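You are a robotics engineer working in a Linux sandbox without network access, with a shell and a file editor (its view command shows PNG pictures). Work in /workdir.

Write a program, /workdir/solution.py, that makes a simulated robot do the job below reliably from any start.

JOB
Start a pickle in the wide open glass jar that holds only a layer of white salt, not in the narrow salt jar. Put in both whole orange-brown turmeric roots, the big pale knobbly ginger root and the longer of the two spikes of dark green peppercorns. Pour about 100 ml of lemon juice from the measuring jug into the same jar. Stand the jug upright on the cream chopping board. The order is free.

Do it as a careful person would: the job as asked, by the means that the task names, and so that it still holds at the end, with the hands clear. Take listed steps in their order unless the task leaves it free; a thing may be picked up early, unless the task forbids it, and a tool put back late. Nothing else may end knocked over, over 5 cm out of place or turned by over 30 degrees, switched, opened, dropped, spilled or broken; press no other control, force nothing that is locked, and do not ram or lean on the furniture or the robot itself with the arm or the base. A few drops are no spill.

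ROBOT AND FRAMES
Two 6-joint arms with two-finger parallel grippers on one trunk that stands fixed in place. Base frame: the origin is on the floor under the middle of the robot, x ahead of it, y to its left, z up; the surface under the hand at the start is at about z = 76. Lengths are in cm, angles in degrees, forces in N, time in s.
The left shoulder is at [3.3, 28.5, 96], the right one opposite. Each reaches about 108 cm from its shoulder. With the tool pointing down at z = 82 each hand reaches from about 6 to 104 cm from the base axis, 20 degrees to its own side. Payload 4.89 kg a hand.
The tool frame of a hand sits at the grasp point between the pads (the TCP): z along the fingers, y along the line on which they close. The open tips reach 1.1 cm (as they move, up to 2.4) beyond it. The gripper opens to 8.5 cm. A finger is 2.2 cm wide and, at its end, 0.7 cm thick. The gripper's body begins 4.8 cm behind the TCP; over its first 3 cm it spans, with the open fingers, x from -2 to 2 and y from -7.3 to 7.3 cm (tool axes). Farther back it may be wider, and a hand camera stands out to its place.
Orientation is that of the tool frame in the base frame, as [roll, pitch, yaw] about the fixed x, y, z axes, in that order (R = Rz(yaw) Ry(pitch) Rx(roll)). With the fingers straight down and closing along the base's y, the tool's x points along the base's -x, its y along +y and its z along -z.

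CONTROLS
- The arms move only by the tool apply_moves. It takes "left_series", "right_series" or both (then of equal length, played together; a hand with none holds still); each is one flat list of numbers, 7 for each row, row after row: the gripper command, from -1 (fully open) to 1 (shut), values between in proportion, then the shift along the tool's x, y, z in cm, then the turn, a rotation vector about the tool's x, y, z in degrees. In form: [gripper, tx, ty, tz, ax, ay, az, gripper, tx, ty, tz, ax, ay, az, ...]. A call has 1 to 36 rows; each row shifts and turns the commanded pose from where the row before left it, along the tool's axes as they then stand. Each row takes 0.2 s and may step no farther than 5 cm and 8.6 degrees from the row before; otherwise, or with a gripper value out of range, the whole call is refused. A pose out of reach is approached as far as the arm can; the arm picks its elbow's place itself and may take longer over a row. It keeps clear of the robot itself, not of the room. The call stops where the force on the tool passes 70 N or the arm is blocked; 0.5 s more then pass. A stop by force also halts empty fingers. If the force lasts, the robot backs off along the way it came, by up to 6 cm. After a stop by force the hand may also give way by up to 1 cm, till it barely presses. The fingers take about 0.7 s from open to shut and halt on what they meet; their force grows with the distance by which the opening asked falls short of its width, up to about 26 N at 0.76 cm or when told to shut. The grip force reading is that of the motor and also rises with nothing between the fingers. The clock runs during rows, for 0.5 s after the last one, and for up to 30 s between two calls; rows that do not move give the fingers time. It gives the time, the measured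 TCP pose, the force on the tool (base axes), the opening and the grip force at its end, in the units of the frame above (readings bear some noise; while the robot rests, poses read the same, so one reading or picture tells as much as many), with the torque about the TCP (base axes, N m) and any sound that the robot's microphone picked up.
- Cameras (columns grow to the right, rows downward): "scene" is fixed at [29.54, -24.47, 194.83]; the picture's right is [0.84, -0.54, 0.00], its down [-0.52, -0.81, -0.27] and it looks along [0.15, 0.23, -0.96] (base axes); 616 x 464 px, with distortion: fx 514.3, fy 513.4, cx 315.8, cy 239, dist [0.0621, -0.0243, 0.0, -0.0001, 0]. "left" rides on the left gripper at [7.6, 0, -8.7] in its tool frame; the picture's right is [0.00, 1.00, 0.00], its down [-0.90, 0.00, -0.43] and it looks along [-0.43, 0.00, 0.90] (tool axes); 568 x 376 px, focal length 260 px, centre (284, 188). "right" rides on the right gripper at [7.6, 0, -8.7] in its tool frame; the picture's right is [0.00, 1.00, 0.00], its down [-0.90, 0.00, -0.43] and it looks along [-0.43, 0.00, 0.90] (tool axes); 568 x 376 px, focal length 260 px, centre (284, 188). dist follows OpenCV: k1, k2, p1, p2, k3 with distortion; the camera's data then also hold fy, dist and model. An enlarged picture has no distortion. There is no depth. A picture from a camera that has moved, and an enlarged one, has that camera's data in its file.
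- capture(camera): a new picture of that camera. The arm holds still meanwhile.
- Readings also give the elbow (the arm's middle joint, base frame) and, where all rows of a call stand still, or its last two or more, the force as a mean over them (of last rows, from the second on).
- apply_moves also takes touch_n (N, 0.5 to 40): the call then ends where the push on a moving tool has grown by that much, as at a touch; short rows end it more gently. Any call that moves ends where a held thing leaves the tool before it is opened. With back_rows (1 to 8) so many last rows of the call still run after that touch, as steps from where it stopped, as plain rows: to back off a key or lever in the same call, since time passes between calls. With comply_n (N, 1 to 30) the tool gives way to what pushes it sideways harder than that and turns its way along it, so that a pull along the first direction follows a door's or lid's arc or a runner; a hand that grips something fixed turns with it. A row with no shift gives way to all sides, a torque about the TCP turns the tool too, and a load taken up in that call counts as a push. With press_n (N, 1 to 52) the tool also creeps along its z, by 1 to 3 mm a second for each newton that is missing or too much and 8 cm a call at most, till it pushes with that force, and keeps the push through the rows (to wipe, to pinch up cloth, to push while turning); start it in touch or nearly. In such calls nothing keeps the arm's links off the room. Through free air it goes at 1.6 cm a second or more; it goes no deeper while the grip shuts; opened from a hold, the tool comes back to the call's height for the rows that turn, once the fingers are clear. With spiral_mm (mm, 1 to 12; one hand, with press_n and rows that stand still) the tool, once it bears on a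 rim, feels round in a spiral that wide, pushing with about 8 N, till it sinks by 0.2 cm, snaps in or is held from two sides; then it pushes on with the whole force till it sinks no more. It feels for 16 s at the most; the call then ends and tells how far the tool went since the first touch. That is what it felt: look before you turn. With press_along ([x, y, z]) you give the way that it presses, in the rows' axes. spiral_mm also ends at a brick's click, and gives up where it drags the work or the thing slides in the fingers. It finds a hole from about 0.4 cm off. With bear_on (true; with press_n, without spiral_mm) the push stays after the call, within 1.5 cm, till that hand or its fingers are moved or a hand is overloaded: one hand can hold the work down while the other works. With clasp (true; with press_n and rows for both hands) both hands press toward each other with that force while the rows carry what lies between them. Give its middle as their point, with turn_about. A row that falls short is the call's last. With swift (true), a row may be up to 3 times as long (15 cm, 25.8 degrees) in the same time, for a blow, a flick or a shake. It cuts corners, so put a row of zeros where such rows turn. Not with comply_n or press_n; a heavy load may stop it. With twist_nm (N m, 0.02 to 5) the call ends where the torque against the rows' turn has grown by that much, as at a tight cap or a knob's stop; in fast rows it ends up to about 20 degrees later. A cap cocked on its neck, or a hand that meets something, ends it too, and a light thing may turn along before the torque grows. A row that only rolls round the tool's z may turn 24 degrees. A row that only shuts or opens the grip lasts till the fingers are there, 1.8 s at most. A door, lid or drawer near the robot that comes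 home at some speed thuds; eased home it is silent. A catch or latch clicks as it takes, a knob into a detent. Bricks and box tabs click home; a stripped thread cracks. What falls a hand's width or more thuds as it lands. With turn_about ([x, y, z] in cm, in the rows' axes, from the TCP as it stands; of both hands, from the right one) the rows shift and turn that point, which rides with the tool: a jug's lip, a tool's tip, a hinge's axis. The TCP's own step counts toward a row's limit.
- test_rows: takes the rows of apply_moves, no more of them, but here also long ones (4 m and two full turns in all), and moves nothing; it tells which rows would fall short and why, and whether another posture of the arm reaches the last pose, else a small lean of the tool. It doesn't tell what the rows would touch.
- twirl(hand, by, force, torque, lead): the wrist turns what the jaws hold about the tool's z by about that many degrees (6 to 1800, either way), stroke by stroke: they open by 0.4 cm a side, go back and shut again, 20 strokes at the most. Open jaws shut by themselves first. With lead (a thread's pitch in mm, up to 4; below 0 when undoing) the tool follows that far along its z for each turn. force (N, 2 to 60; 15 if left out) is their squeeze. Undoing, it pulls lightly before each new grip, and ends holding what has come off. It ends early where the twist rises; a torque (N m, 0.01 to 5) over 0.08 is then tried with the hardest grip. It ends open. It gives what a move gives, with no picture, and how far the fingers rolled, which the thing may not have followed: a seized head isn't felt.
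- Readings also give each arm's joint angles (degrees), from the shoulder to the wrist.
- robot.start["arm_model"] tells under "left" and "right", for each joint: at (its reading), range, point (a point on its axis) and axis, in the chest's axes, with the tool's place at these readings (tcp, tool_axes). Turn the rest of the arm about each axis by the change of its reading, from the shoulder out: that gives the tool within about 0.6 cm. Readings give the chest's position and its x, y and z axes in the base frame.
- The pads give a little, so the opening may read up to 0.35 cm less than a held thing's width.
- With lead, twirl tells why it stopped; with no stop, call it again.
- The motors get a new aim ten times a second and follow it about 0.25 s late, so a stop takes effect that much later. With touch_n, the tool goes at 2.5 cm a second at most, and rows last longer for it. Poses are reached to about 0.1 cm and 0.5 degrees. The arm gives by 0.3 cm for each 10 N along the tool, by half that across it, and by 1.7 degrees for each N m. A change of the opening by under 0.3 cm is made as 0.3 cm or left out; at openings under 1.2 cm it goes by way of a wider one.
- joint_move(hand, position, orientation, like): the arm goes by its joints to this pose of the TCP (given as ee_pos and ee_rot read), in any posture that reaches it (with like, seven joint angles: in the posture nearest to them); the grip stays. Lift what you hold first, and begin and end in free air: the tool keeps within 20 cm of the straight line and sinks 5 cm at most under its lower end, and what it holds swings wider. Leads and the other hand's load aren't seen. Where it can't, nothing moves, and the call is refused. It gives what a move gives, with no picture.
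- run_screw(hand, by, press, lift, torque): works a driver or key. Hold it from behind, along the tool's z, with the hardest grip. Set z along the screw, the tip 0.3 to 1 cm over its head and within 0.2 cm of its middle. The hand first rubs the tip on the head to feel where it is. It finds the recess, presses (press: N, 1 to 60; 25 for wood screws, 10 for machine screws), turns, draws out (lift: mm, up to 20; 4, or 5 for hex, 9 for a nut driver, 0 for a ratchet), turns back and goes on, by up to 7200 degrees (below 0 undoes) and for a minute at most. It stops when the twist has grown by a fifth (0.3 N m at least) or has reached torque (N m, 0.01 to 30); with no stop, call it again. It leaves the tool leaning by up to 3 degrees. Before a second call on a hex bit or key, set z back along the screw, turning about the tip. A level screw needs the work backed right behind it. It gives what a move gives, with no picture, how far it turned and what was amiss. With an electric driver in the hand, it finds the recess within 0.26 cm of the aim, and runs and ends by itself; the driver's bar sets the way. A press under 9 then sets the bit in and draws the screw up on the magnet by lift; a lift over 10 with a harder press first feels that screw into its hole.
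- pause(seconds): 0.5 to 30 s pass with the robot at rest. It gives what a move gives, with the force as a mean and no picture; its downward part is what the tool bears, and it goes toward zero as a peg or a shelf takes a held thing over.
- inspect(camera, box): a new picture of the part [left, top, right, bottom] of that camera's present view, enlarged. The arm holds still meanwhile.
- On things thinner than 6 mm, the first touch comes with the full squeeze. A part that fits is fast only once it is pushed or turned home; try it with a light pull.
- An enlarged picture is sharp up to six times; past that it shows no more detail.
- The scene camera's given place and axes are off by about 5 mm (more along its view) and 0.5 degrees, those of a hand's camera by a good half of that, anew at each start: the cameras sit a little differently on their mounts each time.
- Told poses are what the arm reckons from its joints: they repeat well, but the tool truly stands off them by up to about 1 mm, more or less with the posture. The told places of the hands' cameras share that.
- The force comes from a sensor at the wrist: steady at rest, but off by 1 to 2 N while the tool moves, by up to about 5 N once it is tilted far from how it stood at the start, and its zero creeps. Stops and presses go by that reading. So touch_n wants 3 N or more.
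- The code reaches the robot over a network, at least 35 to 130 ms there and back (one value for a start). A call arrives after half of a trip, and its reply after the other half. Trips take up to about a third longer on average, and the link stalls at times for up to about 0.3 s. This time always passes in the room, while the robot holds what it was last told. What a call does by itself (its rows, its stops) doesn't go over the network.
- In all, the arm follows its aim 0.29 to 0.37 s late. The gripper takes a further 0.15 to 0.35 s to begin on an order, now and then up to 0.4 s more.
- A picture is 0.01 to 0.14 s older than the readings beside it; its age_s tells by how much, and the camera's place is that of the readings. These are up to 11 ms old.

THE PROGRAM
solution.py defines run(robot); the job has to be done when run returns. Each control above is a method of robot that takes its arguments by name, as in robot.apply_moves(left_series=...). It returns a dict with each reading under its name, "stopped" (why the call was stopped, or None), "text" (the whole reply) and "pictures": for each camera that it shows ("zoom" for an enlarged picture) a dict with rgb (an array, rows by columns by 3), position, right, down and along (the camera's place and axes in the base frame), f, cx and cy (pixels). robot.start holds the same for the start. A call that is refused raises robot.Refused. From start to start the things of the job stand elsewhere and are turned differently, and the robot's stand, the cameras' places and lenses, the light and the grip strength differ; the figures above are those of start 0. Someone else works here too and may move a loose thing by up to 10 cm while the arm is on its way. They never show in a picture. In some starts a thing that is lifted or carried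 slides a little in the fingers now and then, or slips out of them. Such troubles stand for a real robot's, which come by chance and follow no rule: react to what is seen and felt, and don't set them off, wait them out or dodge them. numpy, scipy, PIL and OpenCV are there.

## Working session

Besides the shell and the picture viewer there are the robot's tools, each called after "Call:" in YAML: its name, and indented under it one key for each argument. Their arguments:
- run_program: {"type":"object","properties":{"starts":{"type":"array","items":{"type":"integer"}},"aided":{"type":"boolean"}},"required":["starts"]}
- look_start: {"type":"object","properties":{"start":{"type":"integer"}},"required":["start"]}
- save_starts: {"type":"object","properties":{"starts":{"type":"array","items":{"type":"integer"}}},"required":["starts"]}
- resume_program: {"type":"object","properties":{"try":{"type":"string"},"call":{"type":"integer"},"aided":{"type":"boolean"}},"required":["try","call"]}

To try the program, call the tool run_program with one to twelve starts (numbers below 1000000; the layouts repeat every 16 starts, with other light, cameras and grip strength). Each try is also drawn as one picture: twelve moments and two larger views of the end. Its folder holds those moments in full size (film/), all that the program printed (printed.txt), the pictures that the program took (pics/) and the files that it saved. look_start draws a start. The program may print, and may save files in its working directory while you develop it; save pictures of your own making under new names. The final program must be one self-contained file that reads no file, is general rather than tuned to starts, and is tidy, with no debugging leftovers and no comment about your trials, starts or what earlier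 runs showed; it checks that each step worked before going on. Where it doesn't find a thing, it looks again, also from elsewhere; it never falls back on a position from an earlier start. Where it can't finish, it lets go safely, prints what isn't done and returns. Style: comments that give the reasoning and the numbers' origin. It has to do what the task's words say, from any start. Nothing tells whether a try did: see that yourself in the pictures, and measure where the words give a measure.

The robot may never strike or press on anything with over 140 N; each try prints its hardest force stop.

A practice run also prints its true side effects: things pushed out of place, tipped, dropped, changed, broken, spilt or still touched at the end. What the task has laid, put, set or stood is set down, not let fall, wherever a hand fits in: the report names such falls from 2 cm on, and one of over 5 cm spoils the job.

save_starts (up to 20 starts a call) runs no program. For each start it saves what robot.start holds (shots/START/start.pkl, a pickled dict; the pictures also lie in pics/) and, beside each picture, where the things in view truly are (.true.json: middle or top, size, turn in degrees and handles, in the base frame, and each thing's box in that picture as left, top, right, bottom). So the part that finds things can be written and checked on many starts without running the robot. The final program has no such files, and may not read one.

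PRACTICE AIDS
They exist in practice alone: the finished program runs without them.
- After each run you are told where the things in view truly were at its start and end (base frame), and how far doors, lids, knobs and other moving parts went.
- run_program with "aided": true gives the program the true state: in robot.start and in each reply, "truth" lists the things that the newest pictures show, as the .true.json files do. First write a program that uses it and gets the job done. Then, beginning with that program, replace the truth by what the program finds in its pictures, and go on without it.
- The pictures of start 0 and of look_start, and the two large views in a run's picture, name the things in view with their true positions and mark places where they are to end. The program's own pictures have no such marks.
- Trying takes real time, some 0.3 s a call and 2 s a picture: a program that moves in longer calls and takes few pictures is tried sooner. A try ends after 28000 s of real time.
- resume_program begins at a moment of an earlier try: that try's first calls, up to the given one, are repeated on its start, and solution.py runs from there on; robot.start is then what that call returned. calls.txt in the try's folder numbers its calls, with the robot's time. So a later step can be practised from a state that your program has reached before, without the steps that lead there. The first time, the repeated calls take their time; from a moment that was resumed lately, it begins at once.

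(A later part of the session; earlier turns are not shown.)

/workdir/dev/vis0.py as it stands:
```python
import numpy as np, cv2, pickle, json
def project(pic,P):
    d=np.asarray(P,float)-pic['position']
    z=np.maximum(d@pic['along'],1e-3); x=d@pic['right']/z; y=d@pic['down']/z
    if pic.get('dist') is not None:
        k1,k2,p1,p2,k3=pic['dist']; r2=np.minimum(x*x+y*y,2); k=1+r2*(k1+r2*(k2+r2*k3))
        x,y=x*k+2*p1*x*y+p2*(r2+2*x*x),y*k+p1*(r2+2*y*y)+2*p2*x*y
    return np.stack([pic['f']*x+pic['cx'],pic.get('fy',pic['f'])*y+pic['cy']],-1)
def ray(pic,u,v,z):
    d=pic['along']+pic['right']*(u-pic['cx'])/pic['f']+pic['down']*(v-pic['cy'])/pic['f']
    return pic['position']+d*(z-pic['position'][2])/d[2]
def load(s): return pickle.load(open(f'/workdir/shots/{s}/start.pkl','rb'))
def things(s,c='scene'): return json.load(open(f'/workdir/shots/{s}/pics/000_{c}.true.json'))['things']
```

```bash
cd /workdir/dev; cat p6_arms.py p7_job.py shim.py lib.py
```

```text
# ------------------------------------------------------------------------------ moving


class Arms:
    """Sends rows, and keeps the commanded pose and opening of each hand."""

    def __init__(self, robot):
        self.robot = robot
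        self.reading = robot.start
        self.pose = {hand: self.measured(hand) for hand in HANDS}
        self.opening = dict.fromkeys(HANDS, 8.5)

    def measured(self, hand):
        axes = Rotation.from_euler("xyz", self.reading[f"{hand}_ee_rot"], degrees=True)
        return pose_from(self.reading[f"{hand}_ee_pos"], axes.as_matrix())

    def gap(self, hand):
        return self.reading[f"{hand}_finger_gap"]

    def play(self, hand, poses, **options):
        """One row from each pose to the next. False if the hand stopped or fell short."""
        axes = axes_of(poses)
        back = np.swapaxes(axes[:-1], 1, 2)
        rows = np.column_stack([
            np.full(len(back), 1 - 2 * self.opening[hand] / 8.5),
            np.einsum("nij,nj->ni", back, np.diff(poses[:, :3], axis=0)),
            Rotation.from_matrix(back @ axes[1:]).as_rotvec(degrees=True)])
        for first in range(0, len(rows), 36):
            series = {f"{hand}_series": rows[first:first + 36].ravel().tolist()}
            self.reading = self.robot.apply_moves(**series, **options)
            aim, there = poses[min(first + 36, len(rows))], self.measured(hand)
            missed = (np.linalg.norm(aim[:3] - there[:3]) > 1.5 or apart(aim[3:], there[3:]) > 4
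                      or abs(wrap(aim[5] - there[5])) > 4)
            if self.reading["stopped"] or missed:
                self.pose[hand] = there
                return False
        self.pose[hand] = poses[-1].copy()
        return True

    def follow(self, hand, route, gently=False):
        """Along waypoints that begin at the hand. Gently, for the juice, is half as fast,
        in legs that each start and end softly within one call."""
        if not gently:
            return self.play(hand, along_path(route, 4.5, 8.0))
        poses = along_path(route, 2.4, 6.0)
        legs = int(np.ceil((len(poses) - 1) / 29))
        cuts = np.linspace(0, len(poses) - 1, legs + 1).round().astype(int)
        return all(self.play(hand, along_path(poses[a:b + 1], 2.4, 6.0, eased=True))
                   for a, b in zip(cuts, cuts[1:]))

    def line(self, hand, goal, step=3.0, touch=None):
        """Straight to a pose near by; with touch (N), only until the hand meets something."""
        start = self.pose[hand]
        goal = np.append(goal[:5], start[5] + wrap(goal[5] - start[5]))
        options = {"touch_n": touch} if touch else {}
        return self.play(hand, along_path([start, goal], step, 7.0), **options)

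    def set_fingers(self, hand, opening):
        """Opening 0 grips with the full force. The second row lets the fingers settle."""
        self.opening[hand] = float(np.clip(opening, 0, 8.5))
        self.play(hand, np.array([self.pose[hand]] * 3))

    def hidden(self, hand, load):
        """Convex pieces that cover the gripper and its load in the hand's own camera."""
        half = self.gap(hand) / 2
        tip = fingertip(2 * half)
        pad = list(product((-1.5, 1.5), (half - 0.3, half + 1.8), (tip + 0.4, tip - 4.2)))
        links = [(x, y, z) for x in (-2.3, 2.3) for y, z in (
            (half - 0.3, tip - 3.8), (half + 3.5, tip - 4.3), (7.6, tip - 9.3), (0.3, -7))]
        pieces = [np.array(piece) * [1, side, 1] for piece in (pad, links) for side in (-1, 1)]
        pieces.append(np.array(list(product((-2.3, 2.3), (-4, 4), (-4.5, -7)))))
        if load is not None:
            pieces.append(np.concatenate([load.points + 0.6 * d for d in (*np.eye(3), *-np.eye(3))]))
        return [to_base(self.measured(hand), piece) for piece in pieces]

    def look(self, camera, load=None, around=None):
        """A view from a camera; with around (points), enlarged so that they just fill it."""
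        hidden = self.hidden(camera, load) if camera in HANDS else ()
        if around is None:
            return View(self.robot.capture(camera=camera)["pictures"][camera], hidden)
        picture = self.robot.start["pictures"][camera]
        size = np.array(picture["rgb"].shape[1::-1])
        if camera in HANDS:     # the camera has moved with the tool since the start
            first = Arms(self.robot).pose[camera]
            around = to_base(first, to_tool(self.measured(camera), around))
        corners = View(picture).pixels(around)
        span = size * np.clip((np.ptp(corners, axis=0) / size).max(), 1 / 6, 1)
        corner = np.clip((corners.min(0) + corners.max(0) - span) / 2, 0, size - span)
        box = [int(v) for v in (*corner, *(corner + span))]
        return View(self.robot.inspect(camera=camera, box=box)["pictures"]["zoom"], hidden)


# ----------------------------------------------------------------------------- the job

WORK_CENTRE, WORK_HALF = np.array([62.0, -10.0]), 45.0      # what the two hands reach


def cylinder_points(centre, radius, foot, top):
    ring = centre + radius * heading(np.arange(0, 360, 30))
    return np.concatenate([at_height(ring, foot), at_height(ring, top)])


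class Job:
    def __init__(self, robot):
        self.arms = Arms(robot)
        self.hand = None            # the one that is not parked
        self.load = None
        self.board = self.jar = self.jug = None
        self.bystanders = []

    def obstacles(self, jar=True, jug=True):
        found = list(self.bystanders)
        if jar and self.jar is not None:
            found.append((*self.jar, JAR_RADIUS, JAR_RIM))
        if jug and self.jug is not None:
            top = TABLE + JUG_HEIGHT
            found.append((*self.jug.centre, JUG_LIP, top))
            found.append((*(self.jug.centre - 6.5 * heading(self.jug.spout)), 2.0, top))
        return found

    def travel(self, hand, goal, obstacles=None, upright=False):
        if self.hand not in (hand, None):
            self.park()
        self.hand = hand
        carried = self.load.with_hand() if self.load else hand_points(8.5)
        route = find_route(hand, self.arms.pose[hand], goal, carried,
                           self.obstacles() if obstacles is None else obstacles, upright)
        if route is None:
            raise Trouble("no free way for the arm")
        if not self.arms.follow(hand, route, gently=upright):
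            raise Trouble(f"the {hand} hand stopped on its way: {self.arms.reading['stopped']}")

    def park(self):
        if self.hand:
            self.travel(self.hand, PARKED[self.hand])
        self.hand = None

    def hover_over(self, point, distance, hands=HANDS):
        """Bring an empty hand over a point: the one at work if it reaches well."""
        options = []
        for hand, yaw in product(hands, range(-180, 180, 20)):
            pose = look_pose(hand, point, yaw, distance)
            cost = (np.hypot(*pose[3:5]) + 0.05 * abs(wrap(yaw - self.arms.pose[hand][5]))
                    + 12 * (hand != self.hand) + 0.1 * apart(point, SHOULDER[hand]))
            if slack(hand, pose) > 3 and room(hand, pose[None], hand_points(8.5),
                                              self.obstacles()).min() > 2:
                options.append((cost, hand, pose))
        if not options:
            raise Trouble("a place to be looked at is out of reach")
        _, hand, pose = min(options, key=lambda option: option[0])
        self.arms.opening[hand] = 8.5
        self.travel(hand, pose)

    def look_for_jar(self):
        view = self.arms.look(self.hand, self.load, cylinder_points(self.jar, 9, TABLE, JAR_RIM))
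        SC.clear(); j=find_jar(view, self.jar, 10); t=TRUE('jar')[0]; DBG(self,'jar',None if j is None else j-t,SC); self.jar=t if j is None or apart(j,t)>1 else j

    def look_for_jug(self):
        view = self.arms.look(self.hand, None,
                              cylinder_points(self.jug.centre, 9, TABLE, TABLE + JUG_HEIGHT))
        SC.clear(); j=find_jug(view, self.jug.centre, 10, self.jug.foot); t=TJ(); DBG(self,'jug',j and (j.centre-t.centre,round(wrap(j.spout-t.spout),1),j.tilt,round(j.millilitres)),SC); t.millilitres=j and j.millilitres; t.foot=self.jug.foot; self.jug=t

    def survey(self):
        for hand in HANDS:
            self.hand = hand
            self.park()
        view = self.arms.look("scene")
        self.board = find_board(view, WORK_CENTRE, WORK_HALF)
        self.bystanders = find_pickle_jars(view, WORK_CENTRE, WORK_HALF)
        self.jar, self.jug = TRUE('jar')[0], TJ()
        self.hints = {kind: TRUE(kind) for kind in THICKNESS}

    def take(self, kind, place):
        self.hover_over(at_height(place, TABLE), 20)
        for _ in range(4):
            view = self.arms.look(self.hand)
            self.board = find_board(view, self.board.centre, 10) or self.board
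            found = find_solids(view, kind, place, 14, self.board, 0.08)
            if not found:
                raise Trouble(f"the {kind} is not in sight")
            place = found[0].centre
            picks = plan_picks(found[0], self.arms.pose, self.obstacles())
            pick = next((p for p in picks[:30]
                         if plan_lowering(p.hand, p.load, self.jar, self.obstacles(jar=False))), None)
            if pick is None:
                raise Trouble(f"no hand can take the {kind} to the jar")
            now = self.arms.pose[pick.hand]
            if np.linalg.norm(now[:3] - pick.hover[:3]) < 2.5 and abs(wrap(now[5] - pick.hover[5])) < 25:
                break
            self.arms.opening[pick.hand] = 8.5
            self.travel(pick.hand, pick.hover)
        hand = pick.hand
        DBG(self,'pick',kind,pick.hand,pick.grasp,pick.load.width)
        self.arms.opening[hand] = pick.opening
        self.arms.line(hand, pick.hover)
        self.arms.line(hand, pick.grasp + 0.4 * (pick.hover - pick.grasp) * [1, 1, 1, 0, 0, 0])
        if not self.arms.line(hand, pick.grasp, 0.5, touch=5):
            raise Trouble("touch")
        self.arms.set_fingers(hand, 0)
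        DBG(self,'gripped',self.arms.gap(hand))
        self.load = pick.load
        self.load.width = self.arms.gap(hand)
        self.arms.line(hand, pick.hover)
        self.arms.look(hand, self.load)
        DBG(self,'lifted',self.arms.gap(hand))

    def lower_into_jar(self, kind):
        hand, load = self.hand, self.load
        _, lean, offset, yaw = plan_lowering(hand, load, self.jar, self.obstacles(jar=False))
        self.travel(hand, look_pose(hand, at_height(self.jar, JAR_RIM), yaw, 13))
        self.look_for_jar()
        over, low = lowering_poses(load, self.jar, lean, offset, yaw)
        DBG(self,'lower',lean,offset,yaw)
        self.travel(hand, over)
        ok = self.arms.line(hand, low, 0.5, touch=4)
        self.arms.look(hand, load)
        DBG(self,'low',ok,self.arms.gap(hand),TRUE(kind,True))
        self.arms.set_fingers(hand, load.width + LET_GO)
        self.load = None
        self.arms.line(hand, over)
        self.hover_over(at_height(self.jar, JAR_RIM), 13, [hand])
        self.look_for_jar()
        DBG(self,'after',TRUE(kind,True))

    def jug_steps(self):
        self.hover_over(at_height(self.jug.centre, TABLE + JUG_HEIGHT), 14)
        self.look_for_jug()
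        options = []
        for hand, side in product(HANDS, (1, -1)):
            grasp = jug_pose(self.jug.centre, TABLE, self.jug.spout, side)
            poses = np.array([grasp, raised(grasp, 10)])
            spare = slack(hand, *poses)
            free = room(hand, poses, hand_points(6.5), self.obstacles(jug=False)).min()
            pours = plan_pour(hand, side, self.jar, 75, self.obstacles(False, False))
            stands = plan_stands(hand, side, self.board, self.obstacles(jug=False))
            DBG(self,'jugplan',hand,side,spare,free,pours[:1],[s[0] for s in stands[:1]])
            if spare > 1 and free > 1 and pours and stands:
                options.append((max(20 - spare, 0) + 5 * max(4 - free, 0) + pours[0][0] + stands[0][0],
                                hand, side, pours[0][1], stands[0][1]))
        _, hand, side, spout, stand = min(options, key=lambda o: o[0])
        grasp = jug_pose(self.jug.centre, TABLE, self.jug.spout, side)
        self.arms.opening[hand] = 6.5
        self.travel(hand, raised(grasp, 10))
        self.look_for_jug()
        self.arms.line(hand, raised(grasp, 5))
        self.look_for_jug()
        grasp = jug_pose(self.jug.centre, TABLE, self.jug.spout, side)
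        self.arms.line(hand, raised(grasp, 5))
        self.arms.line(hand, grasp, 0.5, touch=5)
        self.arms.set_fingers(hand, 0)
        DBG(self,'jug held',self.arms.gap(hand))
        self.load = jug_load(side)
        self.ml=self.jug.millilitres; self.jug = None; self.arms.look(hand)
        self.arms.follow(hand, [self.arms.pose[hand], raised(self.arms.pose[hand], 8)], gently=True)
        self.arms.look(hand); DBG(self,'lifted',TRUE('jug',True))
        self.travel(hand, pour_pose(self.jar, spout, side, 0), upright=True)
        POUR(self, hand, side, spout)
        self.travel(hand, raised(stand, 7), upright=True)
        self.arms.look(hand); DBG(self,'over board',TRUE('jug',True),stand[2]+7-4.7)
        self.arms.line(hand, raised(stand, 2.2), 1.2)
        ok = self.arms.line(hand, raised(stand, -0.5), 0.12, touch=5)
        DBG(self,'set',ok,self.arms.measured(hand)[2]-stand[2],self.arms.reading[hand+'_force'])
        self.arms.set_fingers(hand, 6.5)
        self.load = None
        self.arms.line(hand, raised(stand, 7))
        self.jug=TJ(); self.jug.foot=BOARD_TOP
        self.hover_over(at_height(self.jug.centre, BOARD_TOP + JUG_HEIGHT), 14,[hand])
        self.look_for_jug()
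        self.park()


def run(robot):
    job = Job(robot)
    job.survey()
    for kind in ("turmeric", "spike", "ginger"):
        for place in job.hints[kind]:
            try:
                job.take(kind, place)
                job.lower_into_jar(kind)
            except Trouble as trouble:
                print("TROUBLE", kind, trouble)
                job.load = None
    job.jug_steps()

# ---------------- development shim
import pickle, sys, os
np.set_printoptions(precision=2, suppress=True, linewidth=200)
LAST={'truth':[], 'n':0}; RES=[]
NAMES={'turmeric':'turmeric root','spike':'green pepper spike','ginger':'ginger root','jug':'measuring jug','jar':'wide jar'}
def TRUE(kind, full=False):
    T=[t for t in LAST['truth'] if t['name']==NAMES[kind] and t['size'][0]+t['size'][1]>7]
    return [(t['centre'],t['yaw'],t['tilt']) for t in T] if full else [np.array(t['centre'][:2]) for t in T]
def TJ():
    t=TRUE('jug',True)[0]; return Jug(np.array(t[0][:2])-1.25*heading(t[1]),t[1]+180.)
def DBG(job,*a): print(f"[{job.arms.reading['time_s']:.0f}]",*[round(float(x),2) if isinstance(x,(float,np.floating)) else x for x in a])
_look=Arms.look
def look(self,camera,load=None,around=None):
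    v=_look(self,camera,load,around); LAST['n']+=1
    f=sys._getframe(1); who=f.f_code.co_name+'-'+f.f_back.f_code.co_name
    pickle.dump(dict(pic=v.camera,hidden=self.hidden(camera,load) if camera in HANDS else (),truth=LAST['truth'],camera=camera,pose=self.measured(camera) if camera in HANDS else None,loaded=load is not None,time=self.reading['time_s']),open(f"v{LAST['n']:03d}_{who}.pkl",'wb'))
    return v
Arms.look=look
_play=Arms.play
def play(self,hand,poses,**o):
    ok=_play(self,hand,poses,**o); m=self.measured(hand); d=m-poses[-1]; d[5]=wrap(d[5])
    if ok: RES.append(d)
    else: print('  !! play',self.reading['time_s'],sys._getframe(2).f_code.co_name,(self.reading['stopped'] or '')[:110],d,self.reading[hand+'_force'],[l[:150] for l in self.reading['text'].split('\n') if 'reach' in l])
    h=[l for l in self.reading['text'].split('\n') if l.startswith('heard')]
    if h: print('  ',self.reading['time_s'],h)
    return ok
Arms.play=play
class Spy:
    def __init__(s,r): s.r=r; s.start=r.start; s.Refused=r.Refused; LAST['truth']=r.start.get('truth',[])
    def __getattr__(s,n):
        def f(**k):
            r=getattr(s.r,n)(**k)
            if 'truth' in r and 'left_ee_pos' in r:
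                for t in r['truth']:
                    if 'centre' not in t: continue
                    old=[o for o in LAST['truth'] if o['name']==t['name'] and 'centre' in o]
                    d=min([np.linalg.norm(np.subtract(o['centre'],t['centre'])) for o in old]+[99])
                    near=min(np.linalg.norm(np.subtract(r[h+'_ee_pos'],t['centre']))+99*(r[h+'_finger_gap']>6) for h in HANDS)
                    if 1<d<99 and near>14 and len(old)==len([o for o in r['truth'] if o['name']==t['name']]): print('  ** MOVED',r['time_s'],t['name'],round(d,1),t['centre'],[r[h+'_ee_pos'] for h in HANDS])
                LAST['truth']=r['truth']
            return r
        return f
_run=run
def run(robot):
    import traceback, contextlib
    with open('log.txt','w') as f, contextlib.redirect_stdout(f):
        try: _run(Spy(robot)); end='ok'
        except Exception as e: traceback.print_exc(file=f); end=repr(e)
    print(end)
import sys,time,glob,pickle,json
for f in ('p1_head','p2_kin','p3_vis','p4_glass','p5_plan'): exec(open(f'/workdir/dev/{f}.py').read())
exec(open('/workdir/dev/vis0.py').read())
np.set_printoptions(precision=2,suppress=True,linewidth=200)
def V(f):
    d=pickle.load(open(f,'rb')); v=View(d['pic'],d['hidden']); v.d=d; return v
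def T(v,n): return [t for t in v.d['truth'] if t['name']==n]
def g(a,lo,hi): return cv2.cvtColor((np.clip((np.nan_to_num(a,nan=lo)-lo)/(hi-lo),0,1)*255).astype(np.uint8),cv2.COLOR_GRAY2BGR)
def rgbchart(v,ch,z):
    w=(v.pixels(at_height(ch.xy,z))-.5).astype(np.float32)
    return cv2.remap(v.camera['rgb'][...,::-1].copy(),w,None,cv2.INTER_LINEAR)

SC=[];DB={}
def NOTE(*a,**k): SC.append([round(float(x),1) if isinstance(x,(float,np.floating)) else int(x) if isinstance(x,np.integer) else x for x in a[1:]]); DB.update(k)
```

```bash
cd /workdir; ls; ls runs; ls runs/011_start1 | head -80; cat runs/011_start1/log.txt; cat dev/t.py dev/tv.py dev/vm.py dev/vis0.py dev/inhand.py
```

```text
__pycache__
dev
pics
runs
shots
solution.py
start0
v
002_start0
003_start15
004_start0
005_start0
006_start0
009_start0
011_start1
011_start2
calls.txt
film
film.png
log.txt
pics
printed.txt
solution.py
v001_survey-run.pkl
v002_take-run.pkl
v003_take-run.pkl
v004_take-run.pkl
v005_look_for_jar-lower_into_jar.pkl
v006_lower_into_jar-run.pkl
v007_look_for_jar-lower_into_jar.pkl
v008_take-run.pkl
v009_take-run.pkl
v010_take-run.pkl
v011_look_for_jar-lower_into_jar.pkl
v012_lower_into_jar-run.pkl
v013_look_for_jar-lower_into_jar.pkl
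v014_take-run.pkl
v015_take-run.pkl
v016_take-run.pkl
v017_look_for_jar-lower_into_jar.pkl
v018_lower_into_jar-run.pkl
v019_look_for_jar-lower_into_jar.pkl
v020_take-run.pkl
v021_take-run.pkl
v022_take-run.pkl
v023_look_for_jar-lower_into_jar.pkl
v024_lower_into_jar-run.pkl
v025_look_for_jar-lower_into_jar.pkl
v026_look_for_jug-jug_steps.pkl
v027_look_for_jug-jug_steps.pkl
v028_look_for_jug-jug_steps.pkl
v029_jug_steps-run.pkl
v030_jug_steps-run.pkl
v031_own-POUR.pkl
v032_zoom.pkl
v033_POUR-jug_steps.pkl
v034_own-POUR.pkl
v035_zoom.pkl
[12] pick turmeric right [ 52.76 -17.8   78.58   0.    -0.   -10.  ] 3.15
[20] gripped 2.16
[21] lifted 1.65
[25] jar None [(0.25, 0.84)]
[25] lower 0 [ 0.   -0.2  -1.54] -120
[30] low True 1.65 [([72.0, 7.1, 87.3], -9.0, 31), ([68.4, -43.5, 76.8], -102.0, 7)]
[35] jar [-0.12  0.09] [(0.3, 1.0)]
[35] after [([71.2, 11.3, 78.2], 94.0, 43), ([68.4, -43.5, 76.8], -102.0, 7)]
  ** MOVED 40.1 peppercorn 7.5 [83.5, -5.6, 76.3] [[29.89, 54.01, 118.0], [68.1, -43.31, 87.7]]
[40] pick turmeric right [ 68.45 -43.49  78.58   0.    -0.   -90.  ] 4.32
  !! play 47.7 take stopped in row 2 (right hand): the held thing left the tool; the commanded pose is now the measured one [ 0.22  0.04  1.28  0.9   0.2  -0.1 ] [-0.3, 0.3, 2.5] []
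[48] gripped 0.0
  !! play 48.8 take stopped in row 3 (right hand): the held thing left the tool; the commanded pose is now the measured one [-0.01 -0.06 -2.65  0.4   0.1  -0.1 ] [0.0, 0.1, -0.4] []
[49] lifted 0.0
[53] jar None [(0.22, 0.86)]
[53] lower 0 [-0.8 -0.2 -1.7] -120
[59] low True 0.0 [([71.2, 11.3, 78.2], 94.0, 44), ([68.9, -43.3, 76.8], -139.0, 7)]
[64] jar [-0.12  0.06] [(0.32, 1.0)]
[64] after [([71.2, 11.3, 78.2], 94.0, 44), ([68.9, -43.3, 76.8], -139.0, 7)]
[71] pick spike right [ 92.1  -23.61  79.45   0.    -0.   -10.  ] 1.01
  ** MOVED 73.7 peppercorn 21.4 [82.3, -30.5, 76.3] [[29.89, 54.01, 118.0], [92.07, -23.66, 88.48]]
  ** MOVED 73.7 peppercorn 6.8 [100.7, -8.0, 76.3] [[29.89, 54.01, 118.0], [92.07, -23.66, 88.48]]
[79] gripped 1.11
[80] lifted 1.11
[84] jar None [(0.24, 0.86)]
[84] lower 45 [0.   0.2  0.15] -120
[90] low True 1.08 [([71.6, 7.7, 88.8], 93.0, 48)]
[96] jar [-0.12  0.06] [(0.31, 1.0)]
[96] after [([69.6, 6.1, 78.1], -112.0, 161)]
[107] pick ginger left [ 61.42 -16.45  78.58   0.    -0.   -80.  ] 4.63
[116] gripped 4.56
  !! play 116.5 take stopped in row 3 (left hand): the held thing left the tool; the commanded pose is now the measured one [-0.01  0.05 -3.4   0.2   0.03  0.  ] [0.0, -0.5, -0.4] []
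[116] lifted 3.43
[122] jar [0.48 0.12] [(0.5, 0.76)]
[122] lower 70 [-0.8  -0.2   2.45] 60
[129] low True 0.0 [([62.2, -20.6, 77.4], -82.0, 0)]
[136] jar [0.47 0.18] [(0.41, 1.0)]
[136] after [([62.2, -20.6, 77.4], -82.0, 0)]
[138] jug (array([0.59, 0.11]), np.float64(0.7), array([ 0.05, -1.22]), 271) [(0.46, 1.0), (69, 65, 54, 47, 0.02)]
[138] jugplan left 1 44.94 8.43 [] [np.float64(18.857178450771997)]
[138] jugplan left -1 44.94 8.43 [(np.float64(5.3438464440536215), 50)] [np.float64(18.857178450771997)]
[138] jugplan right 1 40.82 8.39 [(np.float64(17.417557930910895), -60)] [3.0]
[138] jugplan right -1 28.68 8.39 [] [3.0]
[145] jug (array([0.47, 0.42]), np.float64(0.6), array([ 0.61, -2.28]), 269) [(0.56, 0.84), (68, 66, 49, 49, 0.02)]
[147] jug (array([0.39, 0.37]), np.float64(1.5), array([ 0.46, -1.77]), 273) [(0.53, 0.78), (53, 53, 30, 30, 0.018)]
[153] jug held 3.97
[156] lifted [([46.1, -3.1, 89.8], 163.0, 0)]
[161] pour 302.51 46.97 55.5
[171] poured [([66.7, 16.8, 96.3], 121.0, 36)]
[174] back [([62.6, 24.1, 90.0], 121.0, 5)] 90.4
Traceback (most recent call last):
  File "solution.py", line 1095, in run
    try: _run(Spy(robot)); end='ok'
         ~~~~^^^^^^^^^^^^
  File "solution.py", line 1047, in run
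    job.jug_steps()
    ~~~~~~~~~~~~~^^
  File "solution.py", line 1022, in jug_steps
    self.travel(hand, raised(stand, 7), upright=True)
    ~~~~~~~~~~~^^^^^^^^^^^^^^^^^^^^^^^^^^^^^^^^^^^^^^
  File "solution.py", line 893, in travel
    raise Trouble("no free way for the arm")
<run_path>.Trouble: no free way for the arm
exec(open('/workdir/dev/lib.py').read())
print([(t,round(kept_at(t))) for t in range(30,80,5)])
hold=HOLDS[0]; L=jug_load(hold)
dense=to_tool(hold,np.concatenate([ (4.1+.061*z)*OUTWARD+z*UP for z in np.arange(0,11.6,.25)]))
for t in range(0,85,5):
    p=pour_pose(np.zeros(2),0,hold,t); P=to_base(p,dense); r=apart(P,[0,0]); 
    print(t,p,round(np.hypot(np.maximum(np.abs(r-5.25)-.25,0),P[:,2]-91.2).min(),1),round(P[:,2].min()-91.2,1))
for r in ('009_start0','011_start1','011_start2'):
  for f in sorted(glob.glob(f'runs/{r}/v*look_for_ju*')):
    v=V(f); t=T(v,'measuring jug')[0]; SC.clear()
    c=np.array(t['centre'][:2])-1.25*heading(t['yaw']); j=find_jug(v,c,5,t['foot_top_z'][0])
    print(f[5:30],j and (j.foot[:2]-c,round(wrap(bearing(j.axes[:,0])-t['yaw']-180),1)),SC)
  for f in sorted(glob.glob(f'runs/{r}/v*look_for_jar*')):
    v=V(f); t=T(v,'wide jar')[0]; SC.clear(); j=find_jar(v,np.array(t['centre'][:2]),10)
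    print(f[5:30],v.d['camera'],j is not None and j-[*t['centre'][:2],0],SC[0][:2] if SC else '')
import sys,time
for f in ('p1_head','p2_kin','p3_vis'): exec(open(f'/workdir/dev/{f}.py').read())
exec(open('dev/vis0.py').read())
np.set_printoptions(precision=2,suppress=True,linewidth=200)
C=np.array([62.,-10]); H=45
NAME={'turmeric':'turmeric root','spike':'green pepper spike','ginger':'ginger root'}
refs=[]
for s in range(56):
    t0=time.time()
    v=View(load(s)['pictures']['scene']); T=things(s)
    tr=lambda n:[np.array(t.get('centre',t.get('top'))[:2]) for t in T if t['name']==n]
    b=find_board(v,C,H); out=f'{s}: '
    out+='board '+(f"{apart(b.centre,tr('chopping board')[0]):.1f}/{b.yaw}" if b and tr('chopping board') else 'NONE')
    for k in NAME:
        F=find_solids(v,k,C,H,b,.2); out+=f' | {k} '+','.join(f"{min([apart(f.centre,p) for p in tr(NAME[k])]+[99]):.1f}({len(f.points)*.04:.0f})" for f in F)
    out+=' | jug '+','.join(f"{min([apart(f,p) for p in tr('measuring jug')]+[99]):.1f}" for f in find_juice(v,C,H))
    S=find_salt(v,C,H,b)
    out+=' | salt '+','.join(f"{min([apart(f,p) for p in tr('wide jar')]+[99]):.0f}" for f in S)
    out+=' | pj '+' '.join(f'{x:.0f},{y:.0f},{r:.0f}' for x,y,r,_ in find_pickle_jars(v,C,H))
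    if tr('wide jar'):
        ch=Chart(v,77,tr('wide jar')[0],2.5,.25); refs.append([np.median(ch.yellow),np.median(ch.red),np.median(ch.light)])
    print(out)
print(np.nanpercentile(refs,[5,25,50,75,95],axis=0).T, time.time()-t0)
import sys,pickle,cv2,numpy as np
out=sys.argv[1]; cols=int(sys.argv[2]); sc=float(sys.argv[3]); fs=sys.argv[4:]
ims=[]
for f in fs:
    d=pickle.load(open(f,'rb')); i=np.ascontiguousarray(d['pic']['rgb'][...,::-1])
    i=cv2.resize(i,(568,376)) if i.shape[:2]!=(376,568) else i
    cv2.putText(i,f.split('/')[-2][:12]+' '+f.split('/')[-1][:-4],(4,14),0,.5,(0,255,0),1); ims.append(i)
H,W=376,568; rows=(len(ims)+cols-1)//cols
S=np.zeros((rows*H,cols*W,3),np.uint8)
for k,i in enumerate(ims): S[k//cols*H:k//cols*H+H,k%cols*W:k%cols*W+W]=i
cv2.imwrite(out,cv2.resize(S,None,fx=sc,fy=sc,interpolation=cv2.INTER_CUBIC if sc>1 else cv2.INTER_AREA))
import numpy as np, cv2, pickle, json
def project(pic,P):
    d=np.asarray(P,float)-pic['position']
    z=np.maximum(d@pic['along'],1e-3); x=d@pic['right']/z; y=d@pic['down']/z
    if pic.get('dist') is not None:
        k1,k2,p1,p2,k3=pic['dist']; r2=np.minimum(x*x+y*y,2); k=1+r2*(k1+r2*(k2+r2*k3))
        x,y=x*k+2*p1*x*y+p2*(r2+2*x*x),y*k+p1*(r2+2*y*y)+2*p2*x*y
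    return np.stack([pic['f']*x+pic['cx'],pic.get('fy',pic['f'])*y+pic['cy']],-1)
def ray(pic,u,v,z):
    d=pic['along']+pic['right']*(u-pic['cx'])/pic['f']+pic['down']*(v-pic['cy'])/pic['f']
    return pic['position']+d*(z-pic['position'][2])/d[2]
def load(s): return pickle.load(open(f'/workdir/shots/{s}/start.pkl','rb'))
def things(s,c='scene'): return json.load(open(f'/workdir/shots/{s}/pics/000_{c}.true.json'))['things']
exec(open('/workdir/dev/lib.py').read())
for r in sys.argv[1:]:
    print(r)
    for f in sorted(glob.glob(r+'/v*.pkl')):
        d=pickle.load(open(f,'rb'))
        if d['pose'] is None: continue
        for t in d['truth']:
            if 'centre' in t and any(k in t['name'] for k in ('root','spike','jug')):
                q=to_tool(d['pose'],np.array(t['centre']))
                if np.linalg.norm(q)<8.5 and abs(q[2])<6: print('  ',f.split('/')[-1][:14],round(d['time']),t['name'],q,t['tilt'],round(wrap(t['yaw']-d['pose'][5])), to_tool(d['pose'],np.array(t['handles'][0])) if 'handles' in t else '')
```

View /workdir/start0/pics/000_scene.png

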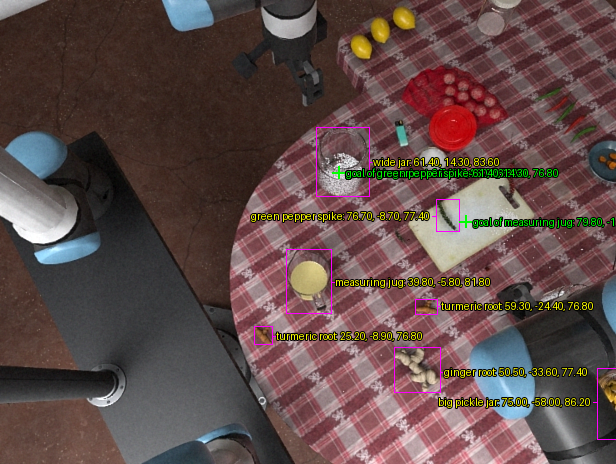

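```bash
cd /workdir; mkdir -p v; python3 dev/vm.py v/m.png 4 0.8 runs/011_start2/v00[1-9]*.pkl runs/011_start2/v01[0-9]*.pkl runs/011_start2/v020*.pkl; cat runs/011_start2/log.txt; cat shots/0/pics/000_scene.true.json | python3 -c "
import json,sys
d=json.load(sys.stdin)
for t in d['things']: print({k:v for k,v in t.items() if k!='box'})
print([k for k in d])"
```

```text
[11] pick turmeric right [ 32.85 -14.74  78.58   0.     0.    40.  ] 3.33
[19] gripped 3.19
[20] lifted 3.19
[25] jar [0.38 0.2 ] [(0.51, 0.81)]
[25] lower 0 [ 0.   -0.2  -1.39] -180
[29] low True 3.19 [([51.3, 7.9, 88.1], 113.0, 11), ([52.9, -22.8, 76.8], 74.0, 7)]
[33] jar [0.36 0.22] [(0.54, 1.0)]
[33] after [([48.3, 5.5, 77.4], -155.0, 147), ([52.9, -22.8, 76.8], 74.0, 7)]
[45] pick turmeric right [  52.85  -22.51   78.58   -0.     -0.   -140.  ] 4.87
[53] gripped 4.2
  !! play 54.0 take stopped in row 3 (right hand): the held thing left the tool; the commanded pose is now the measured one [-0.1   0.03 -3.9   0.15  0.13 -0.1 ] [0.3, -0.6, 0.2] []
[54] lifted 0.04
[64] jar [0.34 0.2 ] [(0.54, 0.8)]
[64] lower 15 [-0.8  -0.2   2.41] -180
[67] low True 0.0 [([48.3, 5.5, 77.3], -155.0, 147), ([52.6, -22.4, 76.8], 84.0, 7)]
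[71] jar [0.36 0.19] [(0.53, 1.0)]
[71] after [([48.3, 5.5, 77.3], -155.0, 147), ([52.6, -22.4, 76.8], 84.0, 7)]
[78] pick spike right [ 86.34 -19.08  79.45  -0.     0.   120.  ] 1.5
[86] gripped 1.12
[87] lifted 1.12
[90] jar [0.34 0.22] [(0.53, 0.8)]
[90] lower 60 [0.   0.2  0.83] -180
[97] low True 1.12 [([52.6, 8.4, 89.0], 45.0, 62)]
[102] jar [0.32 0.21] [(0.54, 1.0)]
[102] after [([52.4, 6.5, 78.1], 130.0, 159)]
[121] pick ginger right [ 54.83 -38.23  78.58  -0.     0.   110.  ] 4.72
[128] gripped 4.6
[130] lifted 4.6
[135] jar [-0.31  0.15] [(0.41, 0.89)]
[135] lower 70 [-0.4   0.2   2.45] -45
[142] low True 4.55 [([51.2, 7.7, 88.7], -30.0, 73)]
  ** MOVED 144.2 ginger root 8.3 [52.7, 6.9, 80.6] [[29.91, 53.95, 118.0], [51.05, 8.22, 93.65]]
[148] jar [-0.32  0.14] [(0.4, 1.0)]
[148] after [([52.7, 6.9, 80.6], 151.0, 136)]
[150] jug (array([-0.35, -0.  ]), np.float64(0.3), array([-1.22, -0.14]), 233) [(0.32, 1.0), (78, 70, 58, 46, 0.021)]
[150] jugplan left 1 38.99 3.14 [(0, 0)] [6]
[150] jugplan left -1 38.99 3.14 [(0, 0)] [6]
[150] jugplan right 1 39.51 3.14 [(np.float64(5.60632001988847), -180)] [3.0]
[150] jugplan right -1 39.51 3.14 [(np.float64(9.963621046203588), -180)] [3.0]
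[158] jug (array([ 0.38, -0.11]), np.float64(0.8), array([-1.14,  0.28]), 246) [(0.62, 0.84), (67, 66, 49, 49, 0.018)]
[160] jug (array([ 0.36, -0.12]), np.float64(-42.6), array([-1.51,  0.12]), 245) [(0.55, 0.8), (45, 39, 32, 32, 0.019)]
[166] jug held 3.96
[169] lifted [([32.9, 0.2, 89.8], 0.0, 1)]
[178] pour 275.41 49.43 57.81
[188] poured [([41.3, 7.8, 96.7], -179.0, 35)]
[192] back [([32.0, 7.8, 90.1], -180.0, 2)] 90.4
[199] over board [([80.3, -10.7, 89.0], 120.0, 4)] 89.6
  !! play 204.2 jug_steps stopped in row 16 (left hand): the force on the tool changed by as much as was asked; the commanded pose now l [ 0.06  0.03  1.36  0.51 -0.28 -0.  ] [0.2, 0.1, -0.8] []
[204] set False 0.86 [0.2, 0.1, -0.8]
  ** MOVED 205.8 measuring jug 1.3 [80.6, -12.2, 82.7] [[77.96, -6.75, 88.17], [30.01, -54.03, 117.75]]
[208] jug (array([0.24, 0.48]), np.float64(-0.3), array([ 0.37, -2.25]), 164) [(0.57, 1.0), (83, 81, 44, 42, 0.019)]
{'name': 'turmeric root', 'centre': [25.2, -8.9, 76.8], 'size': [3.6, 5.2, 1.7], 'yaw': 32.0, 'tilt': 1, 'foot_top_z': [75.9, 77.7]}
{'name': 'wide jar', 'centre': [61.4, 14.3, 83.6], 'size': [12.1, 12.1, 15.2], 'yaw': 82.0, 'tilt': 0, 'foot_top_z': [76.0, 91.2]}
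{'name': 'turmeric root', 'centre': [59.3, -24.4, 76.8], 'size': [3.4, 4.6, 1.6], 'yaw': -99.0, 'tilt': 7, 'foot_top_z': [75.7, 77.9]}
{'name': 'ginger root', 'centre': [50.5, -33.6, 77.4], 'size': [10.6, 6.8, 2.9], 'yaw': 96.0, 'tilt': 0, 'foot_top_z': [76.0, 78.9]}
{'name': 'green pepper spike', 'centre': [76.7, -8.7, 77.4], 'size': [7.3, 5.9, 1.2], 'yaw': -60.0, 'tilt': 0, 'foot_top_z': [76.8, 78.0]}
{'name': 'measuring jug', 'centre': [39.8, -5.8, 81.8], 'size': [13.8, 9.6, 11.6], 'yaw': -101.0, 'tilt': 0, 'foot_top_z': [76.0, 87.6], 'handles': [[38.6, -12.0, 82.4]]}
{'name': 'chopping board', 'top': [79.8, -12.8, 76.8], 'size': [13.1, 21.3], 'yaw': 88.0}
{'name': 'orange lid', 'centre': [68.0, -44.0, 88.9], 'size': [7.4, 7.4, 2.4], 'yaw': 90.0, 'tilt': 0, 'foot_top_z': [87.7, 90.1]}
{'name': 'small pickle jar', 'centre': [68.0, -44.0, 82.9], 'size': [7.0, 7.0, 13.8], 'yaw': 90.0, 'tilt': 0, 'foot_top_z': [76.0, 89.8]}
{'name': 'big pickle jar', 'centre': [75.0, -58.0, 86.2], 'size': [12.8, 12.8, 20.5], 'yaw': 90.0, 'tilt': 0, 'foot_top_z': [76.0, 96.5]}
['time_s', 'things']
```

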